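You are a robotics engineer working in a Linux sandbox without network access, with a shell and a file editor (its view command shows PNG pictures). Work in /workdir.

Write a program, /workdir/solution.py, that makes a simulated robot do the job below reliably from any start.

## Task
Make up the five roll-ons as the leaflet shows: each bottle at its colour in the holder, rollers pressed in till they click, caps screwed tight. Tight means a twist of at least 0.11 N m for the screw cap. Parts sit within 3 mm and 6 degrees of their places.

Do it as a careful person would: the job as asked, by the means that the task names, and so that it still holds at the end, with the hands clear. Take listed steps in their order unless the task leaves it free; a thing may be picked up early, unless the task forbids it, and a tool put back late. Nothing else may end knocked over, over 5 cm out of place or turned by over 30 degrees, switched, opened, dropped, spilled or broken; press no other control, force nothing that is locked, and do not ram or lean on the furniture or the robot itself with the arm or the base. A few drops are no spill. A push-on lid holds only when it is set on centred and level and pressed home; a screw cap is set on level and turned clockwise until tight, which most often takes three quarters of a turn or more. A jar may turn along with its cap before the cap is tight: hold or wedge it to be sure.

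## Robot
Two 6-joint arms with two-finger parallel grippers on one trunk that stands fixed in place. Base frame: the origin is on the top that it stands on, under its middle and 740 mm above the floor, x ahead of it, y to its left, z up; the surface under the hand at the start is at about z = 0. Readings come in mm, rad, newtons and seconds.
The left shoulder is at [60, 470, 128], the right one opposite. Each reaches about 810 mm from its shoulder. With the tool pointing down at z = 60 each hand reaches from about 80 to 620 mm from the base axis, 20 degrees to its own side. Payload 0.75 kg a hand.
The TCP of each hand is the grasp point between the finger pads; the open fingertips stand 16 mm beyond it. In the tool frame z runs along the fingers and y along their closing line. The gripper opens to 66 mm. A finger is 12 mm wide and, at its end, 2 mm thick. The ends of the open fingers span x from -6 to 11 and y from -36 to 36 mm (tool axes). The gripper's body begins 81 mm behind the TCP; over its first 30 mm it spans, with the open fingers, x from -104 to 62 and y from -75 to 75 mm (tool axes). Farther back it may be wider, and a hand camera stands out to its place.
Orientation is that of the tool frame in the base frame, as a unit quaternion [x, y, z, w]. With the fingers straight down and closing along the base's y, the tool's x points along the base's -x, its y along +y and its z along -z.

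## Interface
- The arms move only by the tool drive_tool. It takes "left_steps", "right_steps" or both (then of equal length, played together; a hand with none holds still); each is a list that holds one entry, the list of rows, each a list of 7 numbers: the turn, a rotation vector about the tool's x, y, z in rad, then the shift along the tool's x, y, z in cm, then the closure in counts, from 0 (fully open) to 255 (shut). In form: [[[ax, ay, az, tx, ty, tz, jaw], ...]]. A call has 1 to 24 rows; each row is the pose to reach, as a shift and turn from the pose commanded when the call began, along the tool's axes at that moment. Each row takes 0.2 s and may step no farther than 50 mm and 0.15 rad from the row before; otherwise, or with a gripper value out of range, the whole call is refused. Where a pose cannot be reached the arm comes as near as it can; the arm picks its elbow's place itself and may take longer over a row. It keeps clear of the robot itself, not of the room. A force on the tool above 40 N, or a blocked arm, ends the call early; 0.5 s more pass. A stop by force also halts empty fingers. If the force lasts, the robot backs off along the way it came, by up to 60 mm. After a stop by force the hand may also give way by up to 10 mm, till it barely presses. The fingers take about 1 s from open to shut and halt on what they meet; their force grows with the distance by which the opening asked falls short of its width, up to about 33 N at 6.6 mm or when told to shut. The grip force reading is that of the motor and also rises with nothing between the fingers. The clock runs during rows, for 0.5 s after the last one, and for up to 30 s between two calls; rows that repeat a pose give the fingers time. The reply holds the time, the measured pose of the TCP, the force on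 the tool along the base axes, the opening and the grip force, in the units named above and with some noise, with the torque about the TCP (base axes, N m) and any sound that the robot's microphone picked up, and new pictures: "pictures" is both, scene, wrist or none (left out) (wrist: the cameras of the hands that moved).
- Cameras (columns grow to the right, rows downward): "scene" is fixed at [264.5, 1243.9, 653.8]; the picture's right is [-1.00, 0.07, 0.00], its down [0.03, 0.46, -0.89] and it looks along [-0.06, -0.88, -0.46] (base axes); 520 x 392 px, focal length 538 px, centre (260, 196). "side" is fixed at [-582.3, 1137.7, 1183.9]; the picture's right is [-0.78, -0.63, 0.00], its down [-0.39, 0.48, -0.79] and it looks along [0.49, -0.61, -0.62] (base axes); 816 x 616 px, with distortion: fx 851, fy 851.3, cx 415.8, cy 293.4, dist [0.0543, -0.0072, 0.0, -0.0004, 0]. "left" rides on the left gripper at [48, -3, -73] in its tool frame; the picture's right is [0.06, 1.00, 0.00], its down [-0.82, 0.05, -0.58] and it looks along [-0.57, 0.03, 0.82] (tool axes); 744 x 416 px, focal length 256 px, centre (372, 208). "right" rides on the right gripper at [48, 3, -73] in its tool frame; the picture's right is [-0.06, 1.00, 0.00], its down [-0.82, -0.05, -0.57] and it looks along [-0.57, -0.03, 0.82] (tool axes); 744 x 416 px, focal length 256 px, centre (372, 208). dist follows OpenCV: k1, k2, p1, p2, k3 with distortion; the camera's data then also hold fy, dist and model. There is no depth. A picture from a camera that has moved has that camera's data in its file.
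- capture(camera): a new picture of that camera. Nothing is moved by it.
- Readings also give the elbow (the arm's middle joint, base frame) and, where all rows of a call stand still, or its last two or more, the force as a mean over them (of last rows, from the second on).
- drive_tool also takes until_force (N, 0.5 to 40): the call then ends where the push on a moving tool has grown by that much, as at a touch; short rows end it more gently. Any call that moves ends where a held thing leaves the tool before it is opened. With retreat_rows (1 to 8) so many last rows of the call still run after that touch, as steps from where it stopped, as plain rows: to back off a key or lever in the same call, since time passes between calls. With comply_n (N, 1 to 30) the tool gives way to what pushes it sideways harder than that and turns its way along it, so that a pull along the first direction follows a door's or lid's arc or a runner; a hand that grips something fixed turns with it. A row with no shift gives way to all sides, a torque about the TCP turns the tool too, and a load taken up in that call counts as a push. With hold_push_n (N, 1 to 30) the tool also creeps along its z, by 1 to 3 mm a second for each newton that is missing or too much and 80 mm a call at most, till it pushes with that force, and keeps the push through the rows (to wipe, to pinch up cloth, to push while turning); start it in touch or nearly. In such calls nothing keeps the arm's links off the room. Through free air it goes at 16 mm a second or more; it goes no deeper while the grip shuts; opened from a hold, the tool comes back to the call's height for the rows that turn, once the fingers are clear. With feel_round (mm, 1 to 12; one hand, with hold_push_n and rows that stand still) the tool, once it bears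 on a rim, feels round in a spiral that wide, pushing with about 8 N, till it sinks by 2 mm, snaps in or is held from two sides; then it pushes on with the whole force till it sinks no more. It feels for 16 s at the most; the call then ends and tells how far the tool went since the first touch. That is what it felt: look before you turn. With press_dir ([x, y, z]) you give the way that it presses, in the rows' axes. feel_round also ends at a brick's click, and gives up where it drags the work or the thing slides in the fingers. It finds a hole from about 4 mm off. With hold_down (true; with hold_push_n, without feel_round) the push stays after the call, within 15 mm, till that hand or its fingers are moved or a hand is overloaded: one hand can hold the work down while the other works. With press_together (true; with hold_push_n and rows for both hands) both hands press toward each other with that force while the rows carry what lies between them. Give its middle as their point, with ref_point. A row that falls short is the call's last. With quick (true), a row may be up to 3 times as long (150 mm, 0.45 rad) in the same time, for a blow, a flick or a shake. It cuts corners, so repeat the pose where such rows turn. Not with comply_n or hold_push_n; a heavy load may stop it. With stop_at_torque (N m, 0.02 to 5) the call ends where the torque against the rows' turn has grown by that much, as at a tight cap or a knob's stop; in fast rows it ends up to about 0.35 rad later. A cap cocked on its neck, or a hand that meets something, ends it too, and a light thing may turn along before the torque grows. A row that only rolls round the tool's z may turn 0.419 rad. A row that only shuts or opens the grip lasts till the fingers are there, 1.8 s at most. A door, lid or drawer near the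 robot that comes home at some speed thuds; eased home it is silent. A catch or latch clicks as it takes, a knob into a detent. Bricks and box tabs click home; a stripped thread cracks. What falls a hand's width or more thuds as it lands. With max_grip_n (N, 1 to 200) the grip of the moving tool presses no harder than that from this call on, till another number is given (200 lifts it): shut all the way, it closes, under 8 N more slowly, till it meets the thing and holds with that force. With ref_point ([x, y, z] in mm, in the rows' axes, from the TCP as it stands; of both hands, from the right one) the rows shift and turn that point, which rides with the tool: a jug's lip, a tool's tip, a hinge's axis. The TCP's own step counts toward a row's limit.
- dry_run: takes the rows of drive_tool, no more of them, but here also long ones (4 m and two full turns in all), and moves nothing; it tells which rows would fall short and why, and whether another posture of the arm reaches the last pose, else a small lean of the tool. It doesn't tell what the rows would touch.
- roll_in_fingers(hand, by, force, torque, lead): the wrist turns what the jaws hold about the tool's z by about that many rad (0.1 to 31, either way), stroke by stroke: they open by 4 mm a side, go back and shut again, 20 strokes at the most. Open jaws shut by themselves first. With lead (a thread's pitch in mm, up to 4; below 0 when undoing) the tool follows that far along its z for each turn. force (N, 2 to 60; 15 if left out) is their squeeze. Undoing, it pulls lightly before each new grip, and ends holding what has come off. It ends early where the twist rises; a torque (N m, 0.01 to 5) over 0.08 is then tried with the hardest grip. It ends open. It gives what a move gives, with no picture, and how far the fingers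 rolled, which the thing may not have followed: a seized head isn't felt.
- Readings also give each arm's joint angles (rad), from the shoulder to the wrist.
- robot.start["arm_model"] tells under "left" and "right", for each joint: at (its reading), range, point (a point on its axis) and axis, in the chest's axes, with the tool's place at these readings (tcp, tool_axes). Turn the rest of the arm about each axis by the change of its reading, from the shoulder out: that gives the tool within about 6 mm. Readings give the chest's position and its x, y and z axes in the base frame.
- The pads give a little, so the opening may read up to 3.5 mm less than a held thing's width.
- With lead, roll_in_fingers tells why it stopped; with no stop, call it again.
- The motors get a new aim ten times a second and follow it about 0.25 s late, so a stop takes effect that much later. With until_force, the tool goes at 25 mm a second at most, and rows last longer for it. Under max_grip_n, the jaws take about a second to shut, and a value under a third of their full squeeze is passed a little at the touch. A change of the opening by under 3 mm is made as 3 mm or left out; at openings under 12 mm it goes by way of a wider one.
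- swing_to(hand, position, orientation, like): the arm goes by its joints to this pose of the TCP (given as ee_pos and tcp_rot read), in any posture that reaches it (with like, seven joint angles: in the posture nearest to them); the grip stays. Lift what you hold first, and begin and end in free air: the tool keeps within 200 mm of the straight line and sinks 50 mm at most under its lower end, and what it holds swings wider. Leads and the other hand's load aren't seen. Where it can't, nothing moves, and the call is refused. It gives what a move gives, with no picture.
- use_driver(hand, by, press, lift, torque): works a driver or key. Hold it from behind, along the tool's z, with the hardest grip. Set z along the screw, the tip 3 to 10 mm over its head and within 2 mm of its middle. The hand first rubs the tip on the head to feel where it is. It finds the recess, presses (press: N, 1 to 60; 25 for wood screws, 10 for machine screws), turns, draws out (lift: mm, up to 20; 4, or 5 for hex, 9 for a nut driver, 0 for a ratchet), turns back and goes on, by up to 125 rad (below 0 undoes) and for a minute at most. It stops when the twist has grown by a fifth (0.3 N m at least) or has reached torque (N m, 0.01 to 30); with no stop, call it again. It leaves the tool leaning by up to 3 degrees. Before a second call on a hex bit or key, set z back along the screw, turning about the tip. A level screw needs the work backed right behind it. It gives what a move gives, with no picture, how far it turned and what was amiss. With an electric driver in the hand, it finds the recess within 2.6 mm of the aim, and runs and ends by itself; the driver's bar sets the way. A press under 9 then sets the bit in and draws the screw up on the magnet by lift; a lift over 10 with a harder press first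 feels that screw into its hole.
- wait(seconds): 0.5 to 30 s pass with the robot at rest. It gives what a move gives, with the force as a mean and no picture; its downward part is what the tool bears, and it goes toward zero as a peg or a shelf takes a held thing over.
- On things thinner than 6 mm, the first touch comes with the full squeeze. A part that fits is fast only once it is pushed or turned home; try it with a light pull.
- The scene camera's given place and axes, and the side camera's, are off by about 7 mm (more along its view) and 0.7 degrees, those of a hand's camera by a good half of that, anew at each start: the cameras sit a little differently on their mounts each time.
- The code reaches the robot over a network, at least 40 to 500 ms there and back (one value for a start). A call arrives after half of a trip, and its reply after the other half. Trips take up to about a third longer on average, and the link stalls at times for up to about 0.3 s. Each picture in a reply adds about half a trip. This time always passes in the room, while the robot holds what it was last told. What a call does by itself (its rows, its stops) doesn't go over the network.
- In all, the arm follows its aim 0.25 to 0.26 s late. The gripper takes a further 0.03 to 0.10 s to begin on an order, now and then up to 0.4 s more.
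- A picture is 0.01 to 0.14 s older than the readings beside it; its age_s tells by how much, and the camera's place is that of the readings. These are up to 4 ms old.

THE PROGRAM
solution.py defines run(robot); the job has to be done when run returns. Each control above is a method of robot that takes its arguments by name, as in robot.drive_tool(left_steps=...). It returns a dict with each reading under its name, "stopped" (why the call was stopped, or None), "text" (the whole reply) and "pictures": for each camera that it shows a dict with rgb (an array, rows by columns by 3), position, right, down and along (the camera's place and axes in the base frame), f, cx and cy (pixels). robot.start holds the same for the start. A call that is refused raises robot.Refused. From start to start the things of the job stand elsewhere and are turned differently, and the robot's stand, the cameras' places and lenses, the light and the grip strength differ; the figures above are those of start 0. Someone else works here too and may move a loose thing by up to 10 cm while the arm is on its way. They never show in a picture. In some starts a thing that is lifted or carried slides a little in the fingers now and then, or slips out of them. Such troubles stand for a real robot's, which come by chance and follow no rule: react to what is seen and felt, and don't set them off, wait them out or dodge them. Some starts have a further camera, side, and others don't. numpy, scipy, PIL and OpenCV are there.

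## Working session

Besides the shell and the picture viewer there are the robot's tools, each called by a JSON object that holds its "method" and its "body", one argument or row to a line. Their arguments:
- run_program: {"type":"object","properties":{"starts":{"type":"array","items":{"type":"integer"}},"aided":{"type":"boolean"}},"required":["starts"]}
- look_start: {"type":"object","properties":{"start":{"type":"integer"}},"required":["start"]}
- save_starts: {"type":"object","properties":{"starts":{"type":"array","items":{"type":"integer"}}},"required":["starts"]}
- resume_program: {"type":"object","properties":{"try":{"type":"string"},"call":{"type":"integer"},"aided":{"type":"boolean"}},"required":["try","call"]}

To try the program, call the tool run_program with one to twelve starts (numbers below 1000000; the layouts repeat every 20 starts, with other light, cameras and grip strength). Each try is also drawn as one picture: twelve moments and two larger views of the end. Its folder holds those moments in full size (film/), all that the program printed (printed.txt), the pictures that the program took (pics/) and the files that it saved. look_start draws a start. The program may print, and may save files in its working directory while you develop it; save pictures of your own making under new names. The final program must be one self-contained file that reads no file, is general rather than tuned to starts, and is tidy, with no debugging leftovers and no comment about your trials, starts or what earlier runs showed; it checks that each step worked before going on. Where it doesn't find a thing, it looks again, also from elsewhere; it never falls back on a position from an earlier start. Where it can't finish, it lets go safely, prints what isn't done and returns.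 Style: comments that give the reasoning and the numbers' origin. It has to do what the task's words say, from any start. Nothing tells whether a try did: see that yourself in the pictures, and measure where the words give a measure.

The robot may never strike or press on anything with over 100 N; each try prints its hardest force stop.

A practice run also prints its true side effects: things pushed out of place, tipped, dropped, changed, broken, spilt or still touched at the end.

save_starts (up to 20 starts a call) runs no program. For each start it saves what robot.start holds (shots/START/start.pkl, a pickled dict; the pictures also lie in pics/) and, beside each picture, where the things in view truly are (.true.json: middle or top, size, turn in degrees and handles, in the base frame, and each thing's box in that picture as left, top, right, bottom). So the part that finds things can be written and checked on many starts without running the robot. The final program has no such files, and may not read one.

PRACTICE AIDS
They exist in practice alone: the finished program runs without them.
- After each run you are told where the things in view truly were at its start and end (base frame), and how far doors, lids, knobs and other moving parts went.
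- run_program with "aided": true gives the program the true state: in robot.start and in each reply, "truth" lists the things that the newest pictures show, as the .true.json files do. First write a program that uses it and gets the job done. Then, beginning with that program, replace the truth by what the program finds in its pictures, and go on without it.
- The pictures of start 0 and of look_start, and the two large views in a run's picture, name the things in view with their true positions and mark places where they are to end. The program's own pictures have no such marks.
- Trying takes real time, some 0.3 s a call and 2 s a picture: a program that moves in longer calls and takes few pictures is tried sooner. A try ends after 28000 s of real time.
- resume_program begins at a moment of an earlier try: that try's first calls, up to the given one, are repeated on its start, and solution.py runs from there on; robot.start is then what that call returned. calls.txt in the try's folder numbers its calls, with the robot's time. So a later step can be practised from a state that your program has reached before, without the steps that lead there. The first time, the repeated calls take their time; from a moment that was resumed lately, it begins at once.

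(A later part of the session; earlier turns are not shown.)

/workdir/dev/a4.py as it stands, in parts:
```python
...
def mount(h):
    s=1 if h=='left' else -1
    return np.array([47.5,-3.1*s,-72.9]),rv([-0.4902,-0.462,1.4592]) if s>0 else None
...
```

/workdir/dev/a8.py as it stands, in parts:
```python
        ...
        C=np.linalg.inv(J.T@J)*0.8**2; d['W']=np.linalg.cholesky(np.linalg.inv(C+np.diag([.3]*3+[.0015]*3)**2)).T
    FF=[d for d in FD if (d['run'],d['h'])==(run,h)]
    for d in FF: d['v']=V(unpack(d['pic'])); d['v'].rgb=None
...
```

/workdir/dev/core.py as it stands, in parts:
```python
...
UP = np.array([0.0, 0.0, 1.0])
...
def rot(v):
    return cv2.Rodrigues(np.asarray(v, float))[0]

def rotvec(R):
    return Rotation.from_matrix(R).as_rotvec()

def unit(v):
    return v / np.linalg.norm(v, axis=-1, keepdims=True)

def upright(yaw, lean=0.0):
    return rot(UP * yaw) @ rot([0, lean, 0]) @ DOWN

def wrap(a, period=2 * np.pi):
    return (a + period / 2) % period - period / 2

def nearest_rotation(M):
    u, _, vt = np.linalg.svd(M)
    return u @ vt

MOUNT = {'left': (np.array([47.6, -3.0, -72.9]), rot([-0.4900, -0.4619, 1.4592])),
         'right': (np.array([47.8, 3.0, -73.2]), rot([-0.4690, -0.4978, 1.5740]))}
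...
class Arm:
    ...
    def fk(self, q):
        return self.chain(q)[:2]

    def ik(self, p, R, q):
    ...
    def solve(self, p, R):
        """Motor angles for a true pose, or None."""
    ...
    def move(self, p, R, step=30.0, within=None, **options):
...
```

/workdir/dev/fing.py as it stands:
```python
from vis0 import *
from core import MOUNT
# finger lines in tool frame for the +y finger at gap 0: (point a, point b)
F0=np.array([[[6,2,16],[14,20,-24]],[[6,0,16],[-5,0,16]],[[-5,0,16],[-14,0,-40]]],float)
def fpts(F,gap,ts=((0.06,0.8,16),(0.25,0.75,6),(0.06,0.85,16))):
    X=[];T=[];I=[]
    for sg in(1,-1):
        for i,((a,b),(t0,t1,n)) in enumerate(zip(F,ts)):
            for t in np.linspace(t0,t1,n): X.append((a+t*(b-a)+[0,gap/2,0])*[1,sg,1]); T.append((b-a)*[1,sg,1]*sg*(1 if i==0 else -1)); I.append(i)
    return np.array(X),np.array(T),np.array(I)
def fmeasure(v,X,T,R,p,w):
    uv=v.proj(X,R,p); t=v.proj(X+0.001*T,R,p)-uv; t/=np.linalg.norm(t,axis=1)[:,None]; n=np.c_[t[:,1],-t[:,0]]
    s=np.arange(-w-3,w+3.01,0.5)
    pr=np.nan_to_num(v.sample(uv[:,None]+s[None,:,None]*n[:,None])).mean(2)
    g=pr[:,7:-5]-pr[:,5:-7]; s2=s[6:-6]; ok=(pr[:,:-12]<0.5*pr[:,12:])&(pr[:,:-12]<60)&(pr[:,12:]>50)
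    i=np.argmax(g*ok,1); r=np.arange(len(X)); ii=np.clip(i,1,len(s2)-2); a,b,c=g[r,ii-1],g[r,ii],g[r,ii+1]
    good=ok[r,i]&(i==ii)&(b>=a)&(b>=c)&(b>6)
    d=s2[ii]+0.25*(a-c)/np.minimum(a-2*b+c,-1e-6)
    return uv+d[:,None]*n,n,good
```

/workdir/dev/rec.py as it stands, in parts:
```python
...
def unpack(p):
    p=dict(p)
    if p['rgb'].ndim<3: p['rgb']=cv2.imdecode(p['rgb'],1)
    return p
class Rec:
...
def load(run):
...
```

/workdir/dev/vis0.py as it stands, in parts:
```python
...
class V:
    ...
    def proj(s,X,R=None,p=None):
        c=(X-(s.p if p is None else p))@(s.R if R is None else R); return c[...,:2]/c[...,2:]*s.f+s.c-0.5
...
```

```bash
cd /workdir/dev; sed -i "s/^    FF=\[d for d in FD/    DD=[d for d in DD if d['q'] is not None]\n    FF=[d for d in FD/" a8.py; time python3 a8.py
```

```text
start13 left 30 sd [0.37 1.11 0.49 7.21 3.01 1.67] f 0.12 off [-18. -11.  12.  48.  -7. -54.] cam [-5.42 -1.14  2.67  6.39 -6.82  4.93]
start13 right 15 sd [0.61 1.13 0.72 7.12 2.34 1.67] f 0.17 off [-12.  12. -18. -17.  50.  -6.] cam [-0.47  2.23  4.63  4.66  1.27 -3.4 ]
start3 left 24 sd [0.9  0.8  0.96 4.34 1.45 2.27] f 0.17 off [  9. -29.  45.  45. -81.  12.] cam [-1.82 -2.52  0.43 -1.6   2.33 -5.42]
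start3 right 12 sd [0.56 0.99 0.33 5.98 1.41 2.62] f 0.11 off [ 21.  13. -18. -69.  13. -62.] cam [ 1.11  0.12 -8.42 -5.92  0.61 -5.36]
start6 left 20 sd [0.79 0.85 0.32 3.48 1.57 4.38] f 0.14 off [ -4.   6. -16. -11.  28.  35.] cam [-1.28 -0.9   3.25 -0.14  2.96 -5.31]
start6 right 8 sd [0.75 0.27 0.42 2.79 0.74 3.68] f 0.14 off [ 16.  12. -23. -54.  29. -77.] cam [-1.63  3.21  0.06 -6.02 -1.62 -1.11]
start11 left 14 sd [0.23 1.41 0.49 6.19 1.59 1.18] f 0.16 off [  3.   9. -12. -27.  14.  -2.] cam [ 0.01 -1.5   1.91 -0.39  2.19  2.37]
start11 right 12 sd [0.53 0.69 0.32 3.78 1.65 1.39] f 0.15 off [-29.   0. -12.  42.  58. -49.] cam [ 5.65 -1.88 -2.63  0.09  4.71  3.61]
start14 left 15 sd [ 0.93  1.98  0.99 12.2   4.17  1.27] f 0.18 off [  9.   4.  -8. -29.  10. -63.] cam [-2.25  0.22  4.61  2.79 13.39  3.65]
start14 right 11 sd [0.3  1.55 0.42 7.61 0.51 1.05] f 0.16 off [  5.   3.  -8.  -3.  -2. -25.] cam [-0.2  -4.3  -4.94  5.47 -0.35  4.4 ]
start8 left 13 sd [0.36 1.42 0.43 9.53 1.51 0.44] f 0.17 off [ 10.   6. -15. -30.  19.  47.] cam [ 3.15 -2.33 -3.44  2.69  4.2   1.25]
start8 right 14 sd [0.34 0.49 0.42 4.75 1.16 1.21] f 0.16 off [ 14.   8.   2. -18. -24. -41.] cam [-1.9  -3.17  7.62 -1.33 -6.9  -3.14]
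[[[8.17, 2.08, 16.0], [16.3, 19.17, -24.0]], [[6.0, -0.01, 16.4], [-5.0, 0.15, 14.98]], [[-1.58, 0.04, 16.0], [-21.57, 5.5, -40.0]]] [0.13 0.42 0.14 0.45 0.21 0.66 0.21 0.67 0.25 0.12 0.26 0.12]
real	0m15.761s
user	0m15.810s
sys	0m0.224s
```

```bash
cd /workdir
cd dev; cat > a9.py <<'E'
import pickle; from rec import *; from fing import *; import core
xs,F=pickle.load(open('cal.pkl','rb'))
class Dummy: pass
def partviews(run):
    L=load(run); st=L[0][2]; last=st; mode=None; out=[]; rb=Dummy(); rb.start=st; A={h:core.Arm(rb,h) for h in MOUNT}
    for name,k,r in L[1:]:
        if name=='note': mode=k[0]; continue
        if 'left_ee_pos' in r: last=r
        for h,pic in r.get('pictures',{}).items():
            if mode!='parts': continue
            v=V(unpack(pic)); x=xs[run,h]; pm,Rm=MOUNT[h]; R=v.R@Rm.T; q=A[h].ik(v.p-R@pm,R,np.array(last[h+'_joint angles'])[J6])
            p,R=A[h].fk(q+x[3:9]/1000); v.p=p+R@(pm+x[9:12]); v.R=R@rv(x[12:15]/1000)@Rm; v.h=h; out.append(v)
    return st['truth'],out
if __name__=='__main__':
    T,Vs=partviews('005_start11'); ims=[]
    for i,v in enumerate(Vs):
        if v.h=='left': t=[t for t in T if 'green' in t['name']][0]; c=np.r_[t['centre'][:2],55]; r=36
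        else: t=sorted([t for t in T if ('roller' if i<10 else 'screw cap') in t['name']],key=lambda t:t['centre'][1])[-2]; c=np.r_[t['centre'][:2],28]; r=26
        u=v.proj(c); s=r*256/((c-v.p)@v.R)[2]; z=160/s
        ims.append(cv2.warpAffine(v.rgb[:,:,::-1],np.array([[z,0,160-z*u[0]],[0,z,160-z*u[1]]]),(320,320),flags=cv2.INTER_CUBIC))
    ims.append(ims[0]*0)
    cv2.imwrite('../v1.jpg',(255*(np.vstack([np.hstack(ims[i:i+5]) for i in (0,5,10)])/255)**0.8).astype(np.uint8))
E
python3 a9.py
```

```text
(no output)
```

View /workdir/v1.jpg

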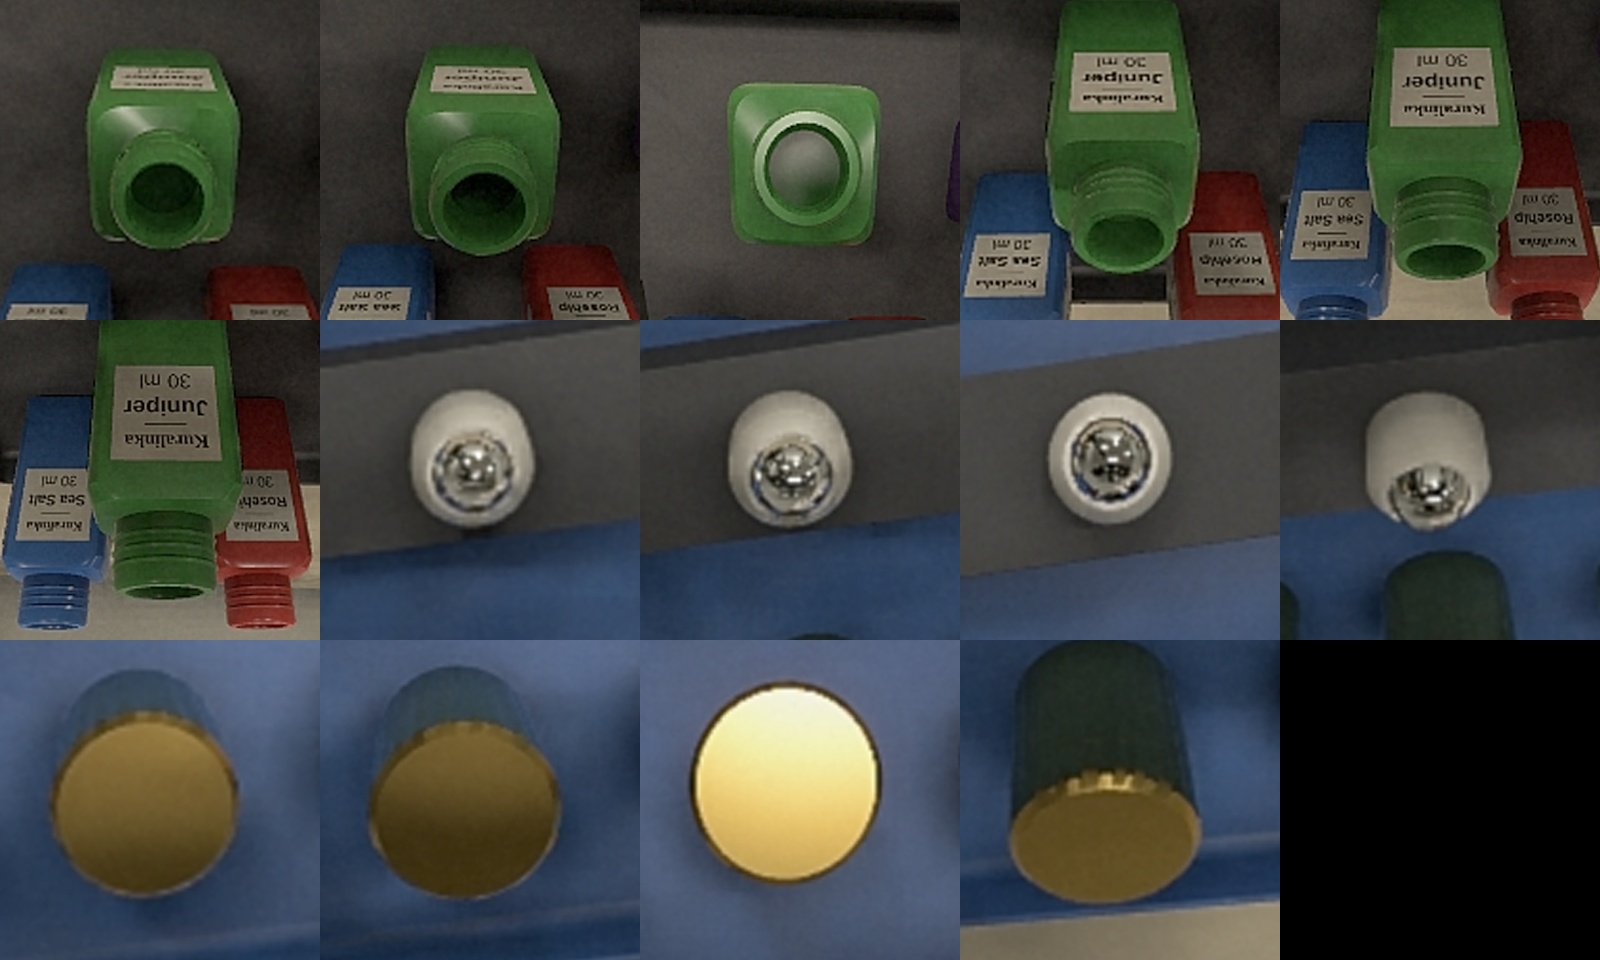

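```bash
cd /workdir/dev; cat > see.py <<'E'
from core import *

COLOURS = ['red', 'yellow', 'green', 'blue', 'purple']
PITCH, POCKET_Y, POCKET, HOLDER_TOP, FLOOR = 58.0, 5.85, 34.7, 32.0, 4.0
PATCH_Y = -24.6

class Pose:
    def __init__(self, p, R=np.eye(3)):
        self.p, self.R = np.array(p, float), R
    def __call__(self, points):
        return np.asarray(points) @ self.R.T + self.p
    def __mul__(self, other):
        return Pose(self(other.p), self.R @ other.R)
    def inverse(self):
        return Pose(-self.p @ self.R, self.R.T)
    def nudged(self, d):
        return Pose(self.p + d[:3], rot(d[3:]) @ self.R)
    def minus(self, other):
        return np.r_[self.p - other.p, rotvec(self.R @ other.R.T)]
    @property
    def yaw(self):
        return np.arctan2(self.R[1, 0], self.R[0, 0])

def colour_of(rgb):
    h, s, v = np.moveaxis(cv2.cvtColor(np.float32(rgb) / 255, cv2.COLOR_RGB2HSV), -1, 0)
    bands = [(s > 0.55) & ((h < 16) | (h > 345)), (s > 0.62) & (h > 28) & (h < 60),
             (s > 0.35) & (h > 80) & (h < 150), (s > 0.35) & (h > 190) & (h < 240),
             (s > 0.25) & (h > 255) & (h < 325)]
    return np.select([band & (v > 0.08) for band in bands], range(5), -1)

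class View:
    def __init__(self, picture, camera):
        self.rgb = picture['rgb']
        self.image = cv2.GaussianBlur(np.float32(picture['rgb']), (0, 0), 0.7)
        self.f, self.centre = picture['f'], np.array([picture['cx'], picture['cy']]) - 0.5
        self.camera = camera
        self.free = np.ones(self.image.shape[:2], np.uint8)
        self.free[:3] = self.free[-3:] = self.free[:, :3] = self.free[:, -3:] = 0

    def project(self, points):
        c = (points - self.camera.p) @ self.camera.R
        return c[..., :2] / np.maximum(c[..., 2:], 5.0) * self.f + self.centre

    def on_plane(self, uv, z):
        rays = np.c_[(np.atleast_2d(uv) - self.centre) / self.f, np.ones(len(np.atleast_2d(uv)))] @ self.camera.R.T
        return self.camera.p + rays * (z - self.camera.p[2]) / np.minimum(rays[:, 2:], -0.05)

    def sample(self, uv, image=None):
        uv = np.float32(uv)
        return cv2.remap(self.image if image is None else image, uv[..., 0], uv[..., 1], cv2.INTER_LINEAR)

    def sees(self, uv):
        return self.sample(uv.reshape(-1, 1, 2), self.free).reshape(uv.shape[:-1]) > 0

    def hide(self, points):
        hull = np.int32(cv2.convexHull(np.float32(self.project(points))))
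        cv2.fillPoly(self.free, [hull], 0)
        cv2.polylines(self.free, [hull], True, 0, 5)

def ring(radius, z, count=40):
    a = np.arange(count) * 2 * np.pi / count
    return np.c_[radius * np.cos(a), radius * np.sin(a), np.full(count, z)]

def square(half, corner, z):
    round_part = ring(corner, z, 20) @ rot(UP * np.pi / 20).T
    return round_part + np.sign(round_part) * [half - corner, half - corner, 0]

def normals(view, pose, points, along):
    t = unit(view.project(pose(points + 0.01 * along)) - view.project(pose(points)) + 1e-9)
    return np.c_[-t[:, 1], t[:, 0]]

def silhouette(view, pose, parts, spacing=3.0):
    hulls = [np.float32(view.project(pose(part))) for part in parts]
    order = [cv2.convexHull(uv, returnPoints=False)[:, 0] for uv in hulls]
    found = []
    for k, part in enumerate(parts):
        loop = np.r_[order[k], order[k][0]]
        side = np.diff(hulls[k][loop], axis=0)
        run = np.r_[0, np.cumsum(np.linalg.norm(side, axis=1))]
        at = np.linspace(0, run[-1], int(np.clip(run[-1] / spacing, 24, 150)), endpoint=False)
        i = np.searchsorted(run, at, 'right') - 1
        share = ((at - run[i]) / (run[i + 1] - run[i]))[:, None]
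        points = part[loop[i]] * (1 - share) + part[loop[i + 1]] * share
        keep = np.ones(len(points), bool)
        for other in range(len(parts)):
            if other != k:
                keep &= [cv2.pointPolygonTest(hulls[other][order[other]], (float(u), float(v)), True) < -1
                         for u, v in view.project(pose(points))]
        found.append((points[keep], unit(side[i][keep]) [:, ::-1] * [1, -1]))
    return np.vstack([f[0] for f in found]), np.vstack([f[1] for f in found])

def circle(view, pose, radius, z):
    points = ring(radius, z)
    return points, normals(view, pose, points, np.cross(UP, points))

def find_edges(view, uv, normal, width, gate):
    steps = np.arange(-width - 3, width + 3.01, 0.5)
    line = uv[:, None] + steps[None, :, None] * normal[:, None]
    side = normal[:, None, ::-1] * [1, -1]
    profile = (view.sample(line) + view.sample(line + side) + view.sample(line - side)) / 3
    strength = np.linalg.norm(profile[:, 7:-5] - profile[:, 5:-7], axis=2)
    peak = np.zeros_like(strength, bool)
    peak[:, 1:-1] = (strength[:, 1:-1] >= strength[:, :-2]) & (strength[:, 1:-1] > strength[:, 2:])
    ok = peak & gate(profile[:, :-12], profile[:, 12:]) & view.sees(line[:, 6:-6]) & (strength > 3)
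    steps = steps[6:-6]
    best = np.argmax(ok * np.sqrt(strength) / (1 + (steps / (1.5 * width)) ** 2), axis=1)
    row, i = np.arange(len(uv)), np.clip(best, 1, len(steps) - 2)
    a, b, c = strength[row, i - 1], strength[row, i], strength[row, i + 1]
    return steps[i] + 0.25 * (a - c) / np.minimum(a - 2 * b + c, -1e-6), ok[row, best], b

def fit(view, edges, prior, sigma, widths=(5, 3, 2, 2), start=None):
    """edges(view, pose) -> list of (points, normals, gate, bias)"""
    pose, weight = start or prior, np.diag(1 / np.square(sigma))
    for width in widths:
        points, normal, target, found, seen, strong = [], [], [], [], [], []
        for pts, nrm, gate, bias in edges(view, pose):
            if not len(pts):
                continue
            uv = view.project(pose(pts))
            shift, ok, strength = find_edges(view, uv + bias * nrm, nrm, width, gate)
            points.append(pts); normal.append(nrm); found.append(ok); seen.append(view.sees(uv)); strong.append(strength)
            target.append(np.sum(uv * nrm, axis=1) + shift)
        if not points:
            pose.support, pose.count = 0.0, 0
            return pose
        points, normal, target, found, seen, strong = map(np.concatenate, (points, normal, target, found, seen, strong))
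        for _ in range(3):
            def miss(p):
                return np.sum(view.project(p(points)) * normal, axis=1) - target
            r = miss(pose)
            J = np.array([(miss(pose.nudged(d * 1e-4)) - r) / 1e-4 for d in np.eye(6)]).T
            w = found * strong / (strong + 6) / (1 + (r / (0.3 * width)) ** 2) ** 1.5
            info = J.T @ (J * w[:, None])
            pose = pose.nudged(-np.linalg.solve(info + weight, J.T @ (w * r) + weight @ pose.minus(prior)))
    good = found & seen & (np.abs(miss(pose)) < 1.0)
    pose.info, pose.count, pose.support = info, int(good.sum()), good.sum() / max(seen.sum(), 1)
    pose.debug = points, normal, -miss(pose), good, seen
    return pose

def anything(inside, outside):
    return np.ones(inside.shape[:-1], bool)

def rectangle(view, pose, x, y, z, w, h, counts):
    points, along = [], []
    for nx, ny in ((1, 0), (-1, 0), (0, 1), (0, -1)):
        length, count = (h, counts[0]) if nx else (w, counts[1])
        for t in np.linspace(-1, 1, count) * (length / 2 - 2):
            points.append([x + nx * w / 2 - ny * t, y + ny * h / 2 + nx * t, z])
            along.append([-ny, nx, 0])
    points = np.array(points)
    return points, normals(view, pose, points, np.array(along))

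def patch_edges(view, pose):
    return [(*rectangle(view, pose, (k - 2) * PITCH, PATCH_Y, HOLDER_TOP + 0.45, 32, 15, (6, 12)),
             lambda i, o, k=k: (colour_of(i) == k) & (colour_of(o) < 0) & (o.max(-1) > 40), 0.0) for k in range(5)]

def holder_edges(view, pose):
    def plain(i, o):
        return (colour_of(i) < 0) & (colour_of(o) < 0) & (np.minimum(i.max(-1), o.max(-1)) > 38)
    return (patch_edges(view, pose) + [(*rectangle(view, pose, 0, 0, HOLDER_TOP, 296, 76, (16, 50)), plain, 0.0)]
            + [(*rectangle(view, pose, (k - 2) * PITCH, POCKET_Y, HOLDER_TOP, POCKET, POCKET, (8, 8)), plain, -0.55)
               for k in range(5)])

FINGER = np.array([[[8.66, 3.11, 13.6], [14.67, 15.75, -16.0]],
                   [[5.5, 0.0, 16.3], [0.0, 0.08, 15.6]],
                   [[-2.78, 0.37, 12.6], [-18.57, 4.68, -31.6]]])

def finger_edges(gap):
    def edges(view, pose):
        found = []
        for sign in (1, -1):
            for (a, b), count, turn in zip(FINGER, (16, 6, 16), (-1, 1, 1)):
                points = (np.linspace(a, b, count) + [0, gap / 2, 0]) * [1, sign, 1]
                along = (b - a) * [1, sign, 1] * sign * turn
                found.append((points, normals(view, pose, points, along),
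                              lambda i, o: (i.mean(-1) < 0.5 * o.mean(-1)) & (i.mean(-1) < 65) & (o.mean(-1) > 45), 0.0))
        return found
    return edges

def finger_bodies(gap):
    tip = np.array([[8.2, 0, 16.5], [8.2, 2.2, 16.5], [-1.6, 0, 16], [17.5, 21.5, -29], [-25, 6.5, -50], [-25, 40, -50], [17.5, 8, -29]])
    root = np.array([[17.5, 8, -29], [22, 30, -36], [20, 80, -30], [-25, 6.5, -50], [-25, 80, -50], [25, 10, -60], [25, 80, -60], [0, 8, -75]])
    return [(part + [0, gap / 2, 0]) * [1, sign, 1] for part in (tip, root) for sign in (1, -1)]

def blobs(mask, least=40):
    mask = cv2.morphologyEx(np.uint8(mask), cv2.MORPH_OPEN, np.ones((3, 3)))
    return [c[:, 0].astype(float) for c in cv2.findContours(mask, cv2.RETR_EXTERNAL, cv2.CHAIN_APPROX_NONE)[0]
            if cv2.contourArea(c) >= least]

def spot_holder(view):
    colours, marks = colour_of(view.image), []
    for k in range(5):
        for contour in blobs(colours == k):
            flat = np.float32(view.on_plane(contour, HOLDER_TOP)[:, :2])
            middle, (a, b), angle = cv2.minAreaRect(flat)
            if a < b:
                a, b, angle = b, a, angle + 90
            if 24 < a < 42 and 10 < b < 21 and cv2.contourArea(flat) > 0.75 * a * b:
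                marks.append((k, np.array(middle), np.radians(angle)))
    best = []
    for k, middle, angle in marks:
        for k2, middle2, _ in marks:
            if k2 > k:
                step = (middle2 - middle) / (k2 - k)
                if 48 < np.linalg.norm(step) < 70 and abs(np.sin(angle - np.arctan2(step[1], step[0]))) < 0.3:
                    best = max(best, [m for m in marks if np.linalg.norm(middle + (m[0] - k) * step - m[1]) < 9], key=len)
    if len(best) < 2:
        return None
    step, middle = np.polyfit([m[0] - 2 for m in best], [m[1] for m in best], 1)
    R = rot(UP * np.arctan2(step[1], step[0]))
    middle = view.camera.p + (np.r_[middle, HOLDER_TOP] - view.camera.p) * PITCH / np.linalg.norm(step)
    pose = Pose(middle - R @ [0, PATCH_Y, HOLDER_TOP], R)
    pose.marks = len(best)
    return pose
E
cat > dbg.py <<'E'
from see import *
def draw(view,poses,half=None,size=320,centre=None,gamma=0.8):
    pts=np.vstack([view.project(p(p.debug[0])) for p in poses]) if poses else None
    c=centre if centre is not None else (pts.min(0)+pts.max(0))/2
    half=half or (pts.max(0)-pts.min(0)).max()*0.62; z=size/2/half
    im=cv2.warpAffine(view.rgb[:,:,::-1]//1,np.array([[z,0,size/2-z*c[0]],[0,z,size/2-z*c[1]]]),(size,size),flags=cv2.INTER_CUBIC)
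    im=(255*(im/255)**gamma).astype(np.uint8)
    for p in poses:
        P,n,r,good,seen=p.debug
        for u,g,s in zip(view.project(p(P)),good,seen):
            cv2.circle(im,tuple(np.int32(((u-c)*z+size/2)*8)),8,(0,255,0) if g else (0,0,255) if s else (255,128,0),-1,cv2.LINE_AA,3)
    return im
def sheet(ims,fn,cols=5):
    ims=list(ims)
    while len(ims)%cols: ims.append(ims[0]*0)
    cv2.imwrite(fn,np.vstack([np.hstack(ims[i:i+cols]) for i in range(0,len(ims),cols)]),[1,90])
def label(im,t):
    for i,l in enumerate(t.split('\n')): cv2.putText(im,l,(3,13+14*i),0,0.42,(0,0,0),3); cv2.putText(im,l,(3,13+14*i),0,0.42,(0,255,255),1)
    return im
E
cat > b1.py <<'E'
from a9 import partviews
from dbg import *
from scipy.optimize import minimize
np.set_printoptions(precision=2,suppress=True,linewidth=200)
def bparts(g):
    half,corner,zb,zs,rn,rb=g
    return [np.vstack([square(half,corner,1),square(half,corner,zb),ring(rn,zs)]),np.vstack([ring(rn,zs),ring(rn,72)])]
def bedges(g,k):
    def e(view,pose):
        return [(*silhouette(view,pose,bparts(g)),lambda i,o:(colour_of(i)==k)&(colour_of(o)!=k),0.),(*circle(view,pose,g[5],72),anything,0.)]
    return e
def cedges(g):
    r,zt,rt,z2=g
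    def e(view,pose):
        return [(*silhouette(view,pose,[np.vstack([ring(r,0),ring(r,zt),ring(rt,z2)])]),anything,0.)]
    return e
def redges(g):
    r,z0,z1,r2,z2,rb=g
    def e(view,pose):
        return [(*silhouette(view,pose,[np.vstack([ring(r,z0),ring(r,z1),ring(r2,z2)]+[ring(rb*np.cos(a),27-rb+rb*np.sin(a)) for a in (0.4,0.8,1.2)])]),lambda i,o:i.mean(-1)>o.mean(-1),0.)]
    return e
S={'b':[],'r':[],'c':[]}
for run in ('005_start11','005_start14'):
    T,Vs=partviews(run)
    for i,v in enumerate(Vs):
        view=View(dict(rgb=v.rgb,f=256,cx=372,cy=208),Pose(v.p,v.R))
        if v.h=='left': t=[t for t in T if 'green' in t['name']][0]; S['b'].append((view,Pose([*t['centre'][:2],4],rot(UP*np.radians(t['yaw'])))))
        else:
            t=sorted([t for t in T if ('roller' if i<10 else 'screw cap') in t['name']],key=lambda t:t['centre'][1])[-2]
            S['r' if i<10 else 'c'].append((view,Pose([*t['centre'][:2],11 if i<10 else 4])))
ims=[]
for key,mk,g0 in (('b',lambda g:bedges(g,2),[16,3,54,58,11,8]),('r',redges,[9.5,9,18,7,23,6]),('c',cedges,[14.5,33,13.3,34.5])):
    g=np.array(g0,float); sg=[5,5,1,.004,.004,.1 if key=='b' else 1e-3]
    P=[fit(v,mk(g),p,sg,(10,6,4,3,2,2)) for v,p in S[key]]
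    def cost(g):
        c=0
        for (v,p),p1 in zip(S[key],P):
            q=fit(v,mk(g),p,sg,(2.5,),p1); r=np.where(q.debug[3],q.debug[2],1)[q.debug[4]]; c+=np.mean(np.minimum(r**2,1))
        return c
    for step in (1,.5,.5,.25,.25):
        for j in range(len(g)):
            c=[cost(g+d*step*np.eye(len(g))[j]) for d in (-1,0,1)]; g[j]+=(np.argmin(c)-1)*step
        P=[fit(v,mk(g),p,sg,(3,2),p1) for (v,p),p1 in zip(S[key],P)]
    print(key,g)
    for (v,p),q in zip(S[key],P): print('  ',q.minus(p)*[1,1,1,57,57,57],'%.2f'%q.support)
    ims+=[draw(v,[q],size=300) for (v,p),q in list(zip(S[key],P))[-5:]]
sheet(ims,'../v1.jpg')
E
time python3 b1.py
```

```text
b [16.    5.   56.   57.75 10.25  8.  ]
   [ 0.99  0.71  0.77 -0.11  0.17  0.58] 0.94
   [ 1.09  0.62  1.02 -0.14  0.15  1.02] 0.97
   [ 1.51  0.99  0.55 -0.11  0.07  0.96] 0.93
   [ 1.24  0.72  1.24 -0.09  0.11  0.93] 0.99
   [ 1.55  1.02  1.22 -0.06  0.14  1.12] 0.89
   [ 1.63  1.11  1.22 -0.06  0.06  0.95] 0.92
   [ 0.78  1.16  0.07 -0.08  0.06 -0.6 ] 0.97
   [ 0.97  1.11  0.53 -0.1   0.03 -0.42] 0.96
   [ 0.87  1.49 -0.22 -0.13  0.06 -0.57] 0.86
   [ 1.04  1.18  0.41 -0.12  0.03 -0.12] 1.00
   [ 0.93  1.21  0.91 -0.12 -0.07 -0.31] 0.82
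   [ 0.93  1.76  0.89 -0.13  0.04 -0.15] 0.87
r [ 9.5   9.25 19.75  4.5  20.5   5.25]
   [-3.06 -1.3   0.31  0.    0.    0.  ] 1.00
   [-3.06 -1.68  0.72  0.01  0.01  0.  ] 1.00
   [-3.21 -1.71  0.83  0.   -0.   -0.  ] 1.00
   [-3.06 -2.16  0.72  0.    0.   -0.  ] 1.00
   [ 1.18  1.07  0.18  0.01  0.   -0.  ] 1.00
   [1.3  0.43 0.18 0.01 0.   0.  ] 1.00
   [ 1.4   0.99  0.54 -0.    0.    0.  ] 1.00
   [ 1.11 -0.29  0.01  0.    0.   -0.  ] 0.98
c [14.5 33.5 13.3 34.5]
   [-1.43 -2.81 -0.43  0.02 -0.03 -0.  ] 0.83
   [-1.25 -3.22 -1.08  0.01 -0.08 -0.  ] 0.92
   [-1.34 -2.81 -0.32  0.   -0.    0.  ] 0.48
   [-1.01 -3.08  0.91  0.03 -0.    0.  ] 0.99
   [ 1.52  1.11 -0.42 -0.   -0.02  0.  ] 0.70
   [ 1.87  0.66 -0.51  0.03 -0.04  0.  ] 0.82
   [ 2.67  1.54 -0.47 -0.    0.   -0.  ] 0.48
   [ 2.22 -0.32 -0.6   0.01 -0.01 -0.  ] 0.92
real	0m4.982s
user	0m4.816s
sys	0m0.280s
```

View /workdir/v1.jpg

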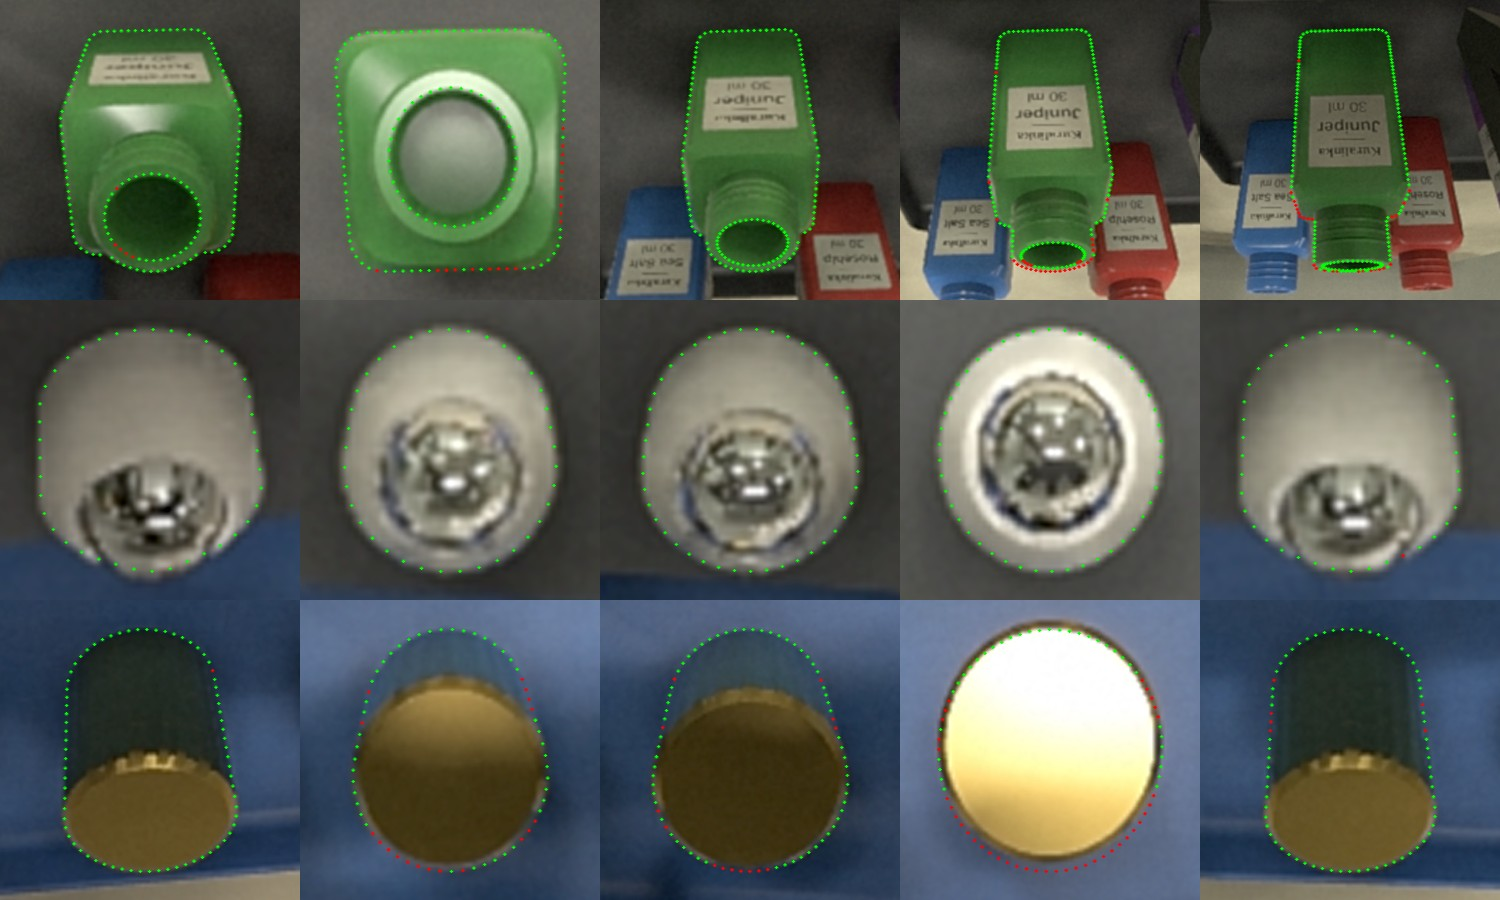

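```bash
cd /workdir
cd dev; python3 - <<'E'
import pickle,numpy as np,cv2
from dbg import *
ims=[]
for s in range(20):
    P=pickle.load(open(f'../shots/{s}/start.pkl','rb'))['pictures']; p=P['side']
    xs,ys=np.meshgrid(np.arange(620,180,-2.),np.arange(380,-380,-2.),indexing='ij')
    c=(np.stack([xs,ys,0*xs],-1)-p['position'])@np.array([p['right'],p['down'],p['along']]).T
    u=c[...,:2]/c[...,2:]; r2=(u**2).sum(-1,keepdims=True); d=p.get('dist',[0,0]); u=u*(1+d[0]*r2+d[1]*r2**2)*p['f']+[p['cx'],p['cy']]
    im=cv2.remap(p['rgb'][:,:,::-1],np.float32(u[...,0]),np.float32(u[...,1]),cv2.INTER_LINEAR)
    for x in (400,450,500): 
        for y in range(-300,301,50): cv2.circle(im,((380-y)//2,(620-x)//2),2 if y else 3,(0,0,255),-1)
    ims.append(label(im,str(s)))
sheet(ims,'../v1.jpg',4)
E
```

```text
(no output)
```

View /workdir/v1.jpg

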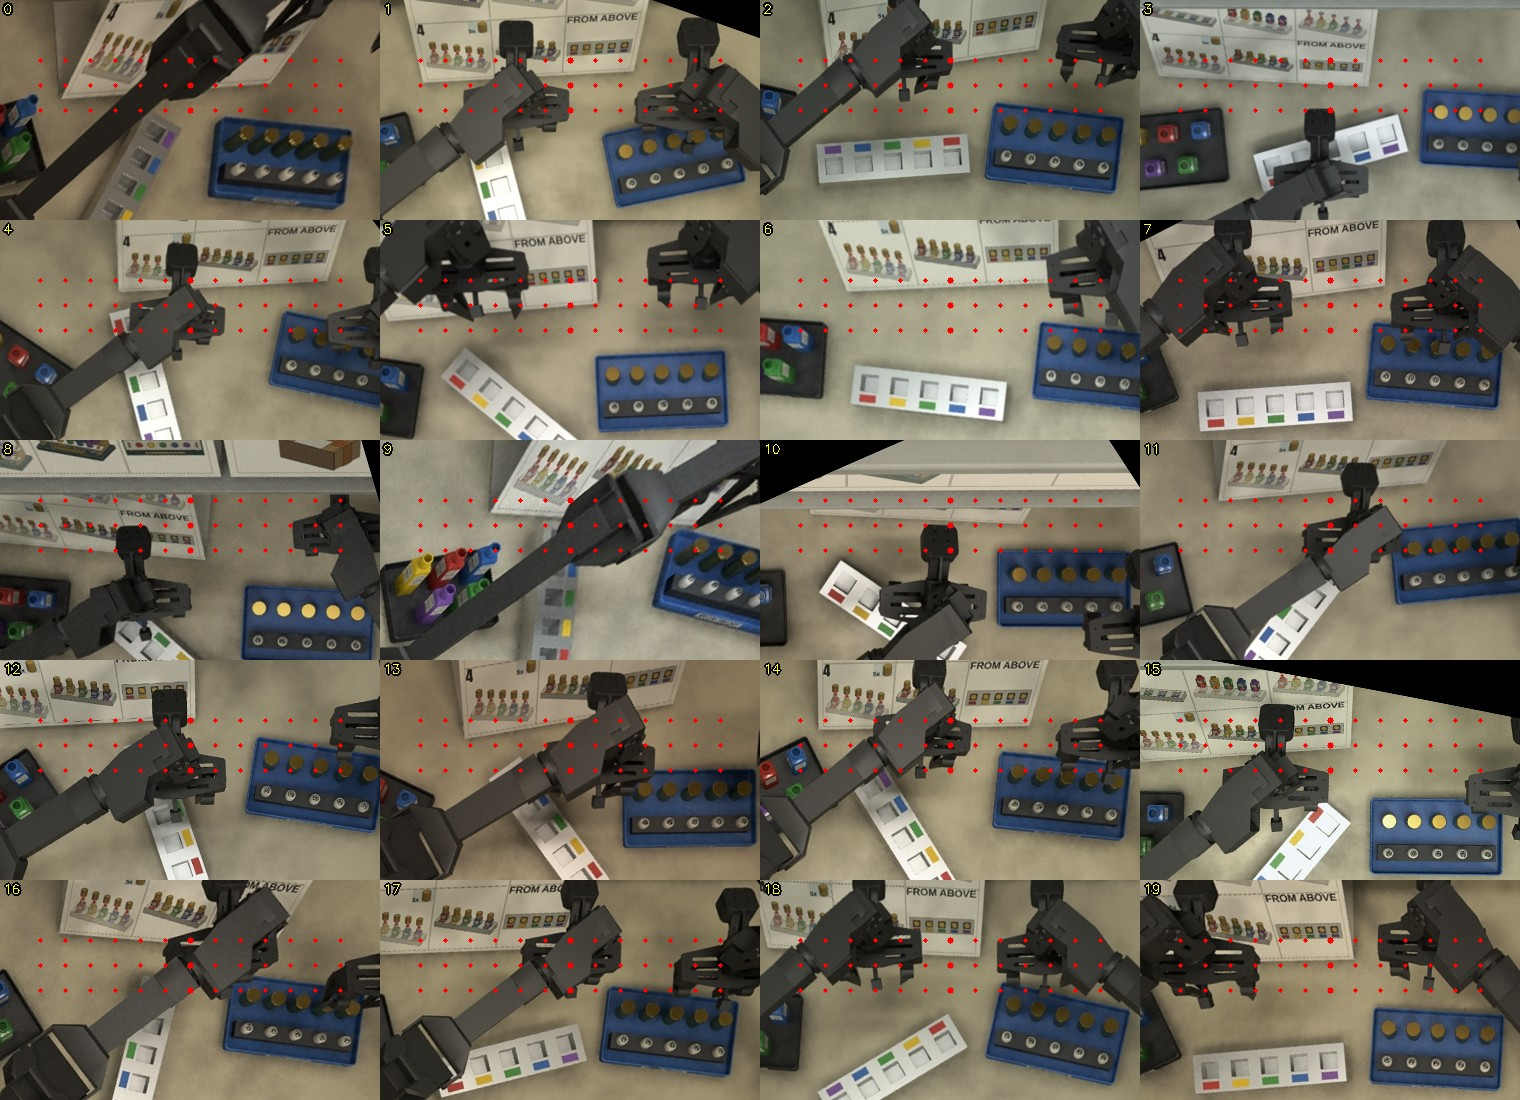

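```bash
cd /workdir
cd dev; cat > job.py <<'E'
from see import *

class Trouble(Exception):
    pass

class Kind:
    def __init__(self, name, width, height, parts, hold):
        self.name, self.width, self.height, self.parts, self.hold = name, width, height, parts, hold

BOTTLE = Kind('bottle', 32.0, 72.0, [np.vstack([square(16, 5, 1), square(16, 5, 56), ring(10.5, 58)]),
                                     np.vstack([ring(10.4, 58), ring(10.4, 72)])], 56.0)
ROLLER = Kind('roller', 19.0, 27.0, [np.vstack([ring(9.5, 9.2), ring(9.5, 19.5)] + [ring(6 * np.cos(a), 21 + 6 * np.sin(a)) for a in (0.4, 0.8, 1.2)])], 26.0)
CAP = Kind('cap', 29.0, 34.5, [np.vstack([ring(14.5, 0), ring(14.3, 33), ring(13.3, 34.5)])], 28.0)

def part_edges(kind, colour=None):
    def edges(view, pose):
        outline = silhouette(view, pose, kind.parts)
        if kind is BOTTLE:
            return [(*outline, lambda i, o: (colour_of(i) == colour) & (colour_of(o) != colour), 0.0),
                    (*circle(view, pose, 8.0, 72.0), anything, 0.0)]
        return [(*outline, anything, 0.0)]
    return edges

def spot_bottle(view, colour, foot):
    found = []
    for contour in blobs((colour_of(view.image) == colour) & (view.free > 0), 150):
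        moments = cv2.moments(cv2.convexHull(np.float32(contour)))
        p = view.on_plane(np.array([moments['m10'], moments['m01']]) / moments['m00'], foot + 42)[0]
        size = moments['m00'] * (((p - view.camera.p) @ view.camera.R[:, 2]) / view.f) ** 2
        if not 500 < size < 5000:
            continue
        for yaw in np.arange(4) * np.pi / 8:
            guess = Pose([p[0], p[1], foot], rot(UP * yaw))
            found.append(fit(view, part_edges(BOTTLE, colour), guess, [8, 8, 1, 0.003, 0.003, 0.3], (12, 8, 5, 3, 2)))
    return max(found, key=lambda pose: pose.support * min(pose.count, 60), default=None)

def spot_rings(view, radius, z, count=8):
    """Middles of circles of this radius at height z."""
    scale = max(0.5, (view.camera.p[2] - z) / 300)
    grid = np.arange(-260, 261) * scale
    middle = view.on_plane(view.centre - [0, 90], z)[0]
    xs, ys = np.meshgrid(middle[0] + grid, middle[1] + grid)
    uv = view.project(np.dstack([xs, ys, np.full(xs.shape, z)]))
    flat, free = view.sample(uv), cv2.erode(view.sample(uv, view.free), np.ones((3, 3)))
    gx, gy = cv2.Sobel(flat, -1, 1, 0) / 8, cv2.Sobel(flat, -1, 0, 1) / 8
    norm = free / (np.sum(gx * gx + gy * gy, axis=2) + 9.0)
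    reach = int(radius / scale) + 3
    kx, ky = np.meshgrid(*[np.arange(-reach, reach + 1)] * 2)
    band = np.exp(-0.5 * ((np.hypot(kx, ky) - radius / scale) / 0.9) ** 2)
    band, angle = band / band.sum(), np.arctan2(ky, kx)
    score = (cv2.filter2D(np.sum(gx * gx - gy * gy, axis=2) * norm, -1, band * np.cos(2 * angle))
             + cv2.filter2D(np.sum(2 * gx * gy, axis=2) * norm, -1, band * np.sin(2 * angle)))
    peaks = np.argwhere((score == cv2.dilate(score, np.ones((2 * reach + 1,) * 2))) & (score > 0.2))
    peaks = sorted(peaks, key=lambda ij: -score[tuple(ij)])[:count]
    return [(np.array([xs[i, j], ys[i, j]]), score[i, j]) for i, j in peaks]

class Hand(Arm):
    def __init__(self, robot, side):
        super().__init__(robot, side)
        self.sign = 1 if side == 'left' else -1
        self.mount = Pose(*MOUNT[side])
        self.holder = None

    def tool_pose(self):
        return Pose(*self.pose())

    def look(self):
        picture = self.robot.capture(camera=self.side)['pictures'][self.side]
        told = Pose(picture['position'], nearest_rotation(np.array([picture['right'], picture['down'], picture['along']]).T))
        told = told * Pose(*MOUNT[self.side]).inverse()
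        q = self.ik(told.p, told.R, self.q)
        view = View(picture, None)
        view.q = self.q if q is None else q
        view.tool = Pose(*self.fk(view.q + self.error[:6]))
        view.camera = view.tool * self.mount
        view.open = view.free.copy()
        for body in finger_bodies(self.gap):
            view.hide(view.tool(body))
        return view

    def find_mount(self, view):
        own = View({'rgb': view.rgb, 'f': view.f, 'cx': view.centre[0] + 0.5, 'cy': view.centre[1] + 0.5}, Pose(*MOUNT[self.side]))
        hand = fit(own, finger_edges(self.gap), Pose([0, 0, 0]), [5, 5, 5, 0.006, 0.006, 0.006], (30, 20, 10, 5, 3, 2))
        if hand.support > 0.5:
            self.mount = hand.inverse() * own.camera
        return hand

    def see_holder(self, view, guess=None, tilt=0.003, height=1.0):
        if guess is None:
            guess = spot_holder(view)
            if guess is None:
                return None
        level = Pose([*guess.p[:2], 0], rot(UP * guess.yaw))
        sigma = [20, 20, height, tilt, tilt, 0.1]
        pose = fit(view, patch_edges, level, sigma, (10, 6, 3), guess)
        if pose.count < 30:
            return None
        pose = fit(view, holder_edges, level, sigma, (2.5, 2, 2), pose)
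        return pose

    def calibrate(self, sights):
        """sights: (motor angles, holder pose in the tool's frame, information)"""
        x = np.r_[self.error[:6], self.holder.p[:2], self.holder.yaw]
        sigma = np.r_[0.02, 0.015, 0.02, 0.05, 0.05, 0.05, 1e3, 1e3, 1e3]
        def misses(x):
            holder, out = Pose([x[6], x[7], 0], rot(UP * x[8])), []
            for q, seen, weight in sights:
                out.append(weight @ (Pose(*self.fk(q + x[:6])) * seen).minus(holder))
            return np.r_[np.concatenate(out), x / sigma]
        for _ in range(4):
            r = misses(x)
            J = np.array([(misses(x + d * 1e-5) - r) / 1e-5 for d in np.eye(9)]).T
            x -= np.linalg.lstsq(J, r, rcond=None)[0]
        self.error[:6], self.holder = x[:6], Pose([x[6], x[7], 0], rot(UP * x[8]))
        return np.linalg.norm(misses(x)[:-9].reshape(-1, 6), axis=1)

    def sight(self, view):
        pose = self.see_holder(view, tilt=0.1, height=20)
        if pose is None or pose.count < 120:
            return None
        spread = np.linalg.inv(pose.info + 1e-6 * np.eye(6)) + np.diag(np.square([0.7, 0.7, 0.5, 0.004, 0.004, 0.004]))
        if self.holder is None:
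            self.holder = pose
        return view.q, view.tool.inverse() * pose, np.linalg.cholesky(np.linalg.inv(spread)).T

    def survey(self):
        s, sights = self.sign, []
        for x, y, z in ((260, 150, 220), (260, 40, 190), (260, 280, 220), (200, 100, 200)):
            self.move([x, s * y, z], upright(s * np.pi / 2, 0.5))
            view = self.look()
            if not sights:
                self.find_mount(view)
                view.camera = view.tool * self.mount
            sights += filter(None, [self.sight(view)])
            if sights:
                break
        else:
            raise Trouble('holder not found')
        self.calibrate(sights)
        patches = self.holder([[(k - 2) * PITCH, PATCH_Y + dy, HOLDER_TOP] for k in range(5) for dy in (0, 45)])
        for yaw in s * np.array([0.9, -0.2, -1.3, -2.4]):
            best = None
            for along in (-60, 0, 60):
                for back in (0, 50, 100, 150):
                    for lean in (0, 0.3):
                        p = self.holder([along, 0, 140])
                        p[:2] += back * unit(self.shoulder[:2] - p[:2])
                        R = upright(yaw, lean)
                        if np.hypot(*p[:2]) < 170 or self.solve(p, R) is None:
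                            continue
                        trial = View({'rgb': view.rgb, 'f': view.f, 'cx': 372, 'cy': 208}, Pose(p, R) * self.mount)
                        trial.free = view.free
                        score = trial.sees(trial.project(patches)).sum() - 0.01 * back - 0.005 * abs(along)
                        if best is None or score > best[0]:
                            best = score, p, R
            if best and best[0] > 4:
                self.move(*best[1:])
                sights += filter(None, [self.sight(self.look())])
                res = self.calibrate(sights)
        return res

    def park(self):
        self.move([250, self.sign * 330, 200], upright(0))
E
cat > ../solution.py <<'E'
import numpy as np, sys
sys.path.insert(0,'/workdir/dev')
from rec import Rec
from job import *
from dbg import *
np.set_printoptions(precision=1,suppress=True,linewidth=200)
def run(robot):
    robot=Rec(robot); T=robot.start['truth']; H=[t for t in T if 'holder' in t['name']][0]
    L,R=Hand(robot,'left'),Hand(robot,'right'); R.park()
    for h in (L,R):
        res=h.survey(); print(h.side,res,h.error[:6]*1000,h.mount.minus(Pose(*MOUNT[h.side]))*[1,1,1,1e3,1e3,1e3],h.holder.p[:2]-H['centre'][:2],np.degrees(h.holder.yaw)-H['yaw'])
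        h.park()
    L.move([290,380,200],upright(0)); v=L.look(); ims=[]
    for k in range(5):
        b=spot_bottle(v,k,4); t=[t for t in T if COLOURS[k] in t['name']][0]
        if b: print(k,b.p-t['centre'],np.degrees(wrap(b.yaw-np.radians(t['yaw']),np.pi/2)).round(1),round(b.support,2),b.count); ims.append(draw(v,[b]))
    R.move([290,-240,200],upright(0)); v=R.look()
    print([(p.round().tolist(),round(float(s),2)) for p,s in spot_rings(v,14,38)]); print([(p.round().tolist(),round(float(s),2)) for p,s in spot_rings(v,6.3,32)])
    sheet(ims,'b.jpg')
E
```

```text
(no output)
```

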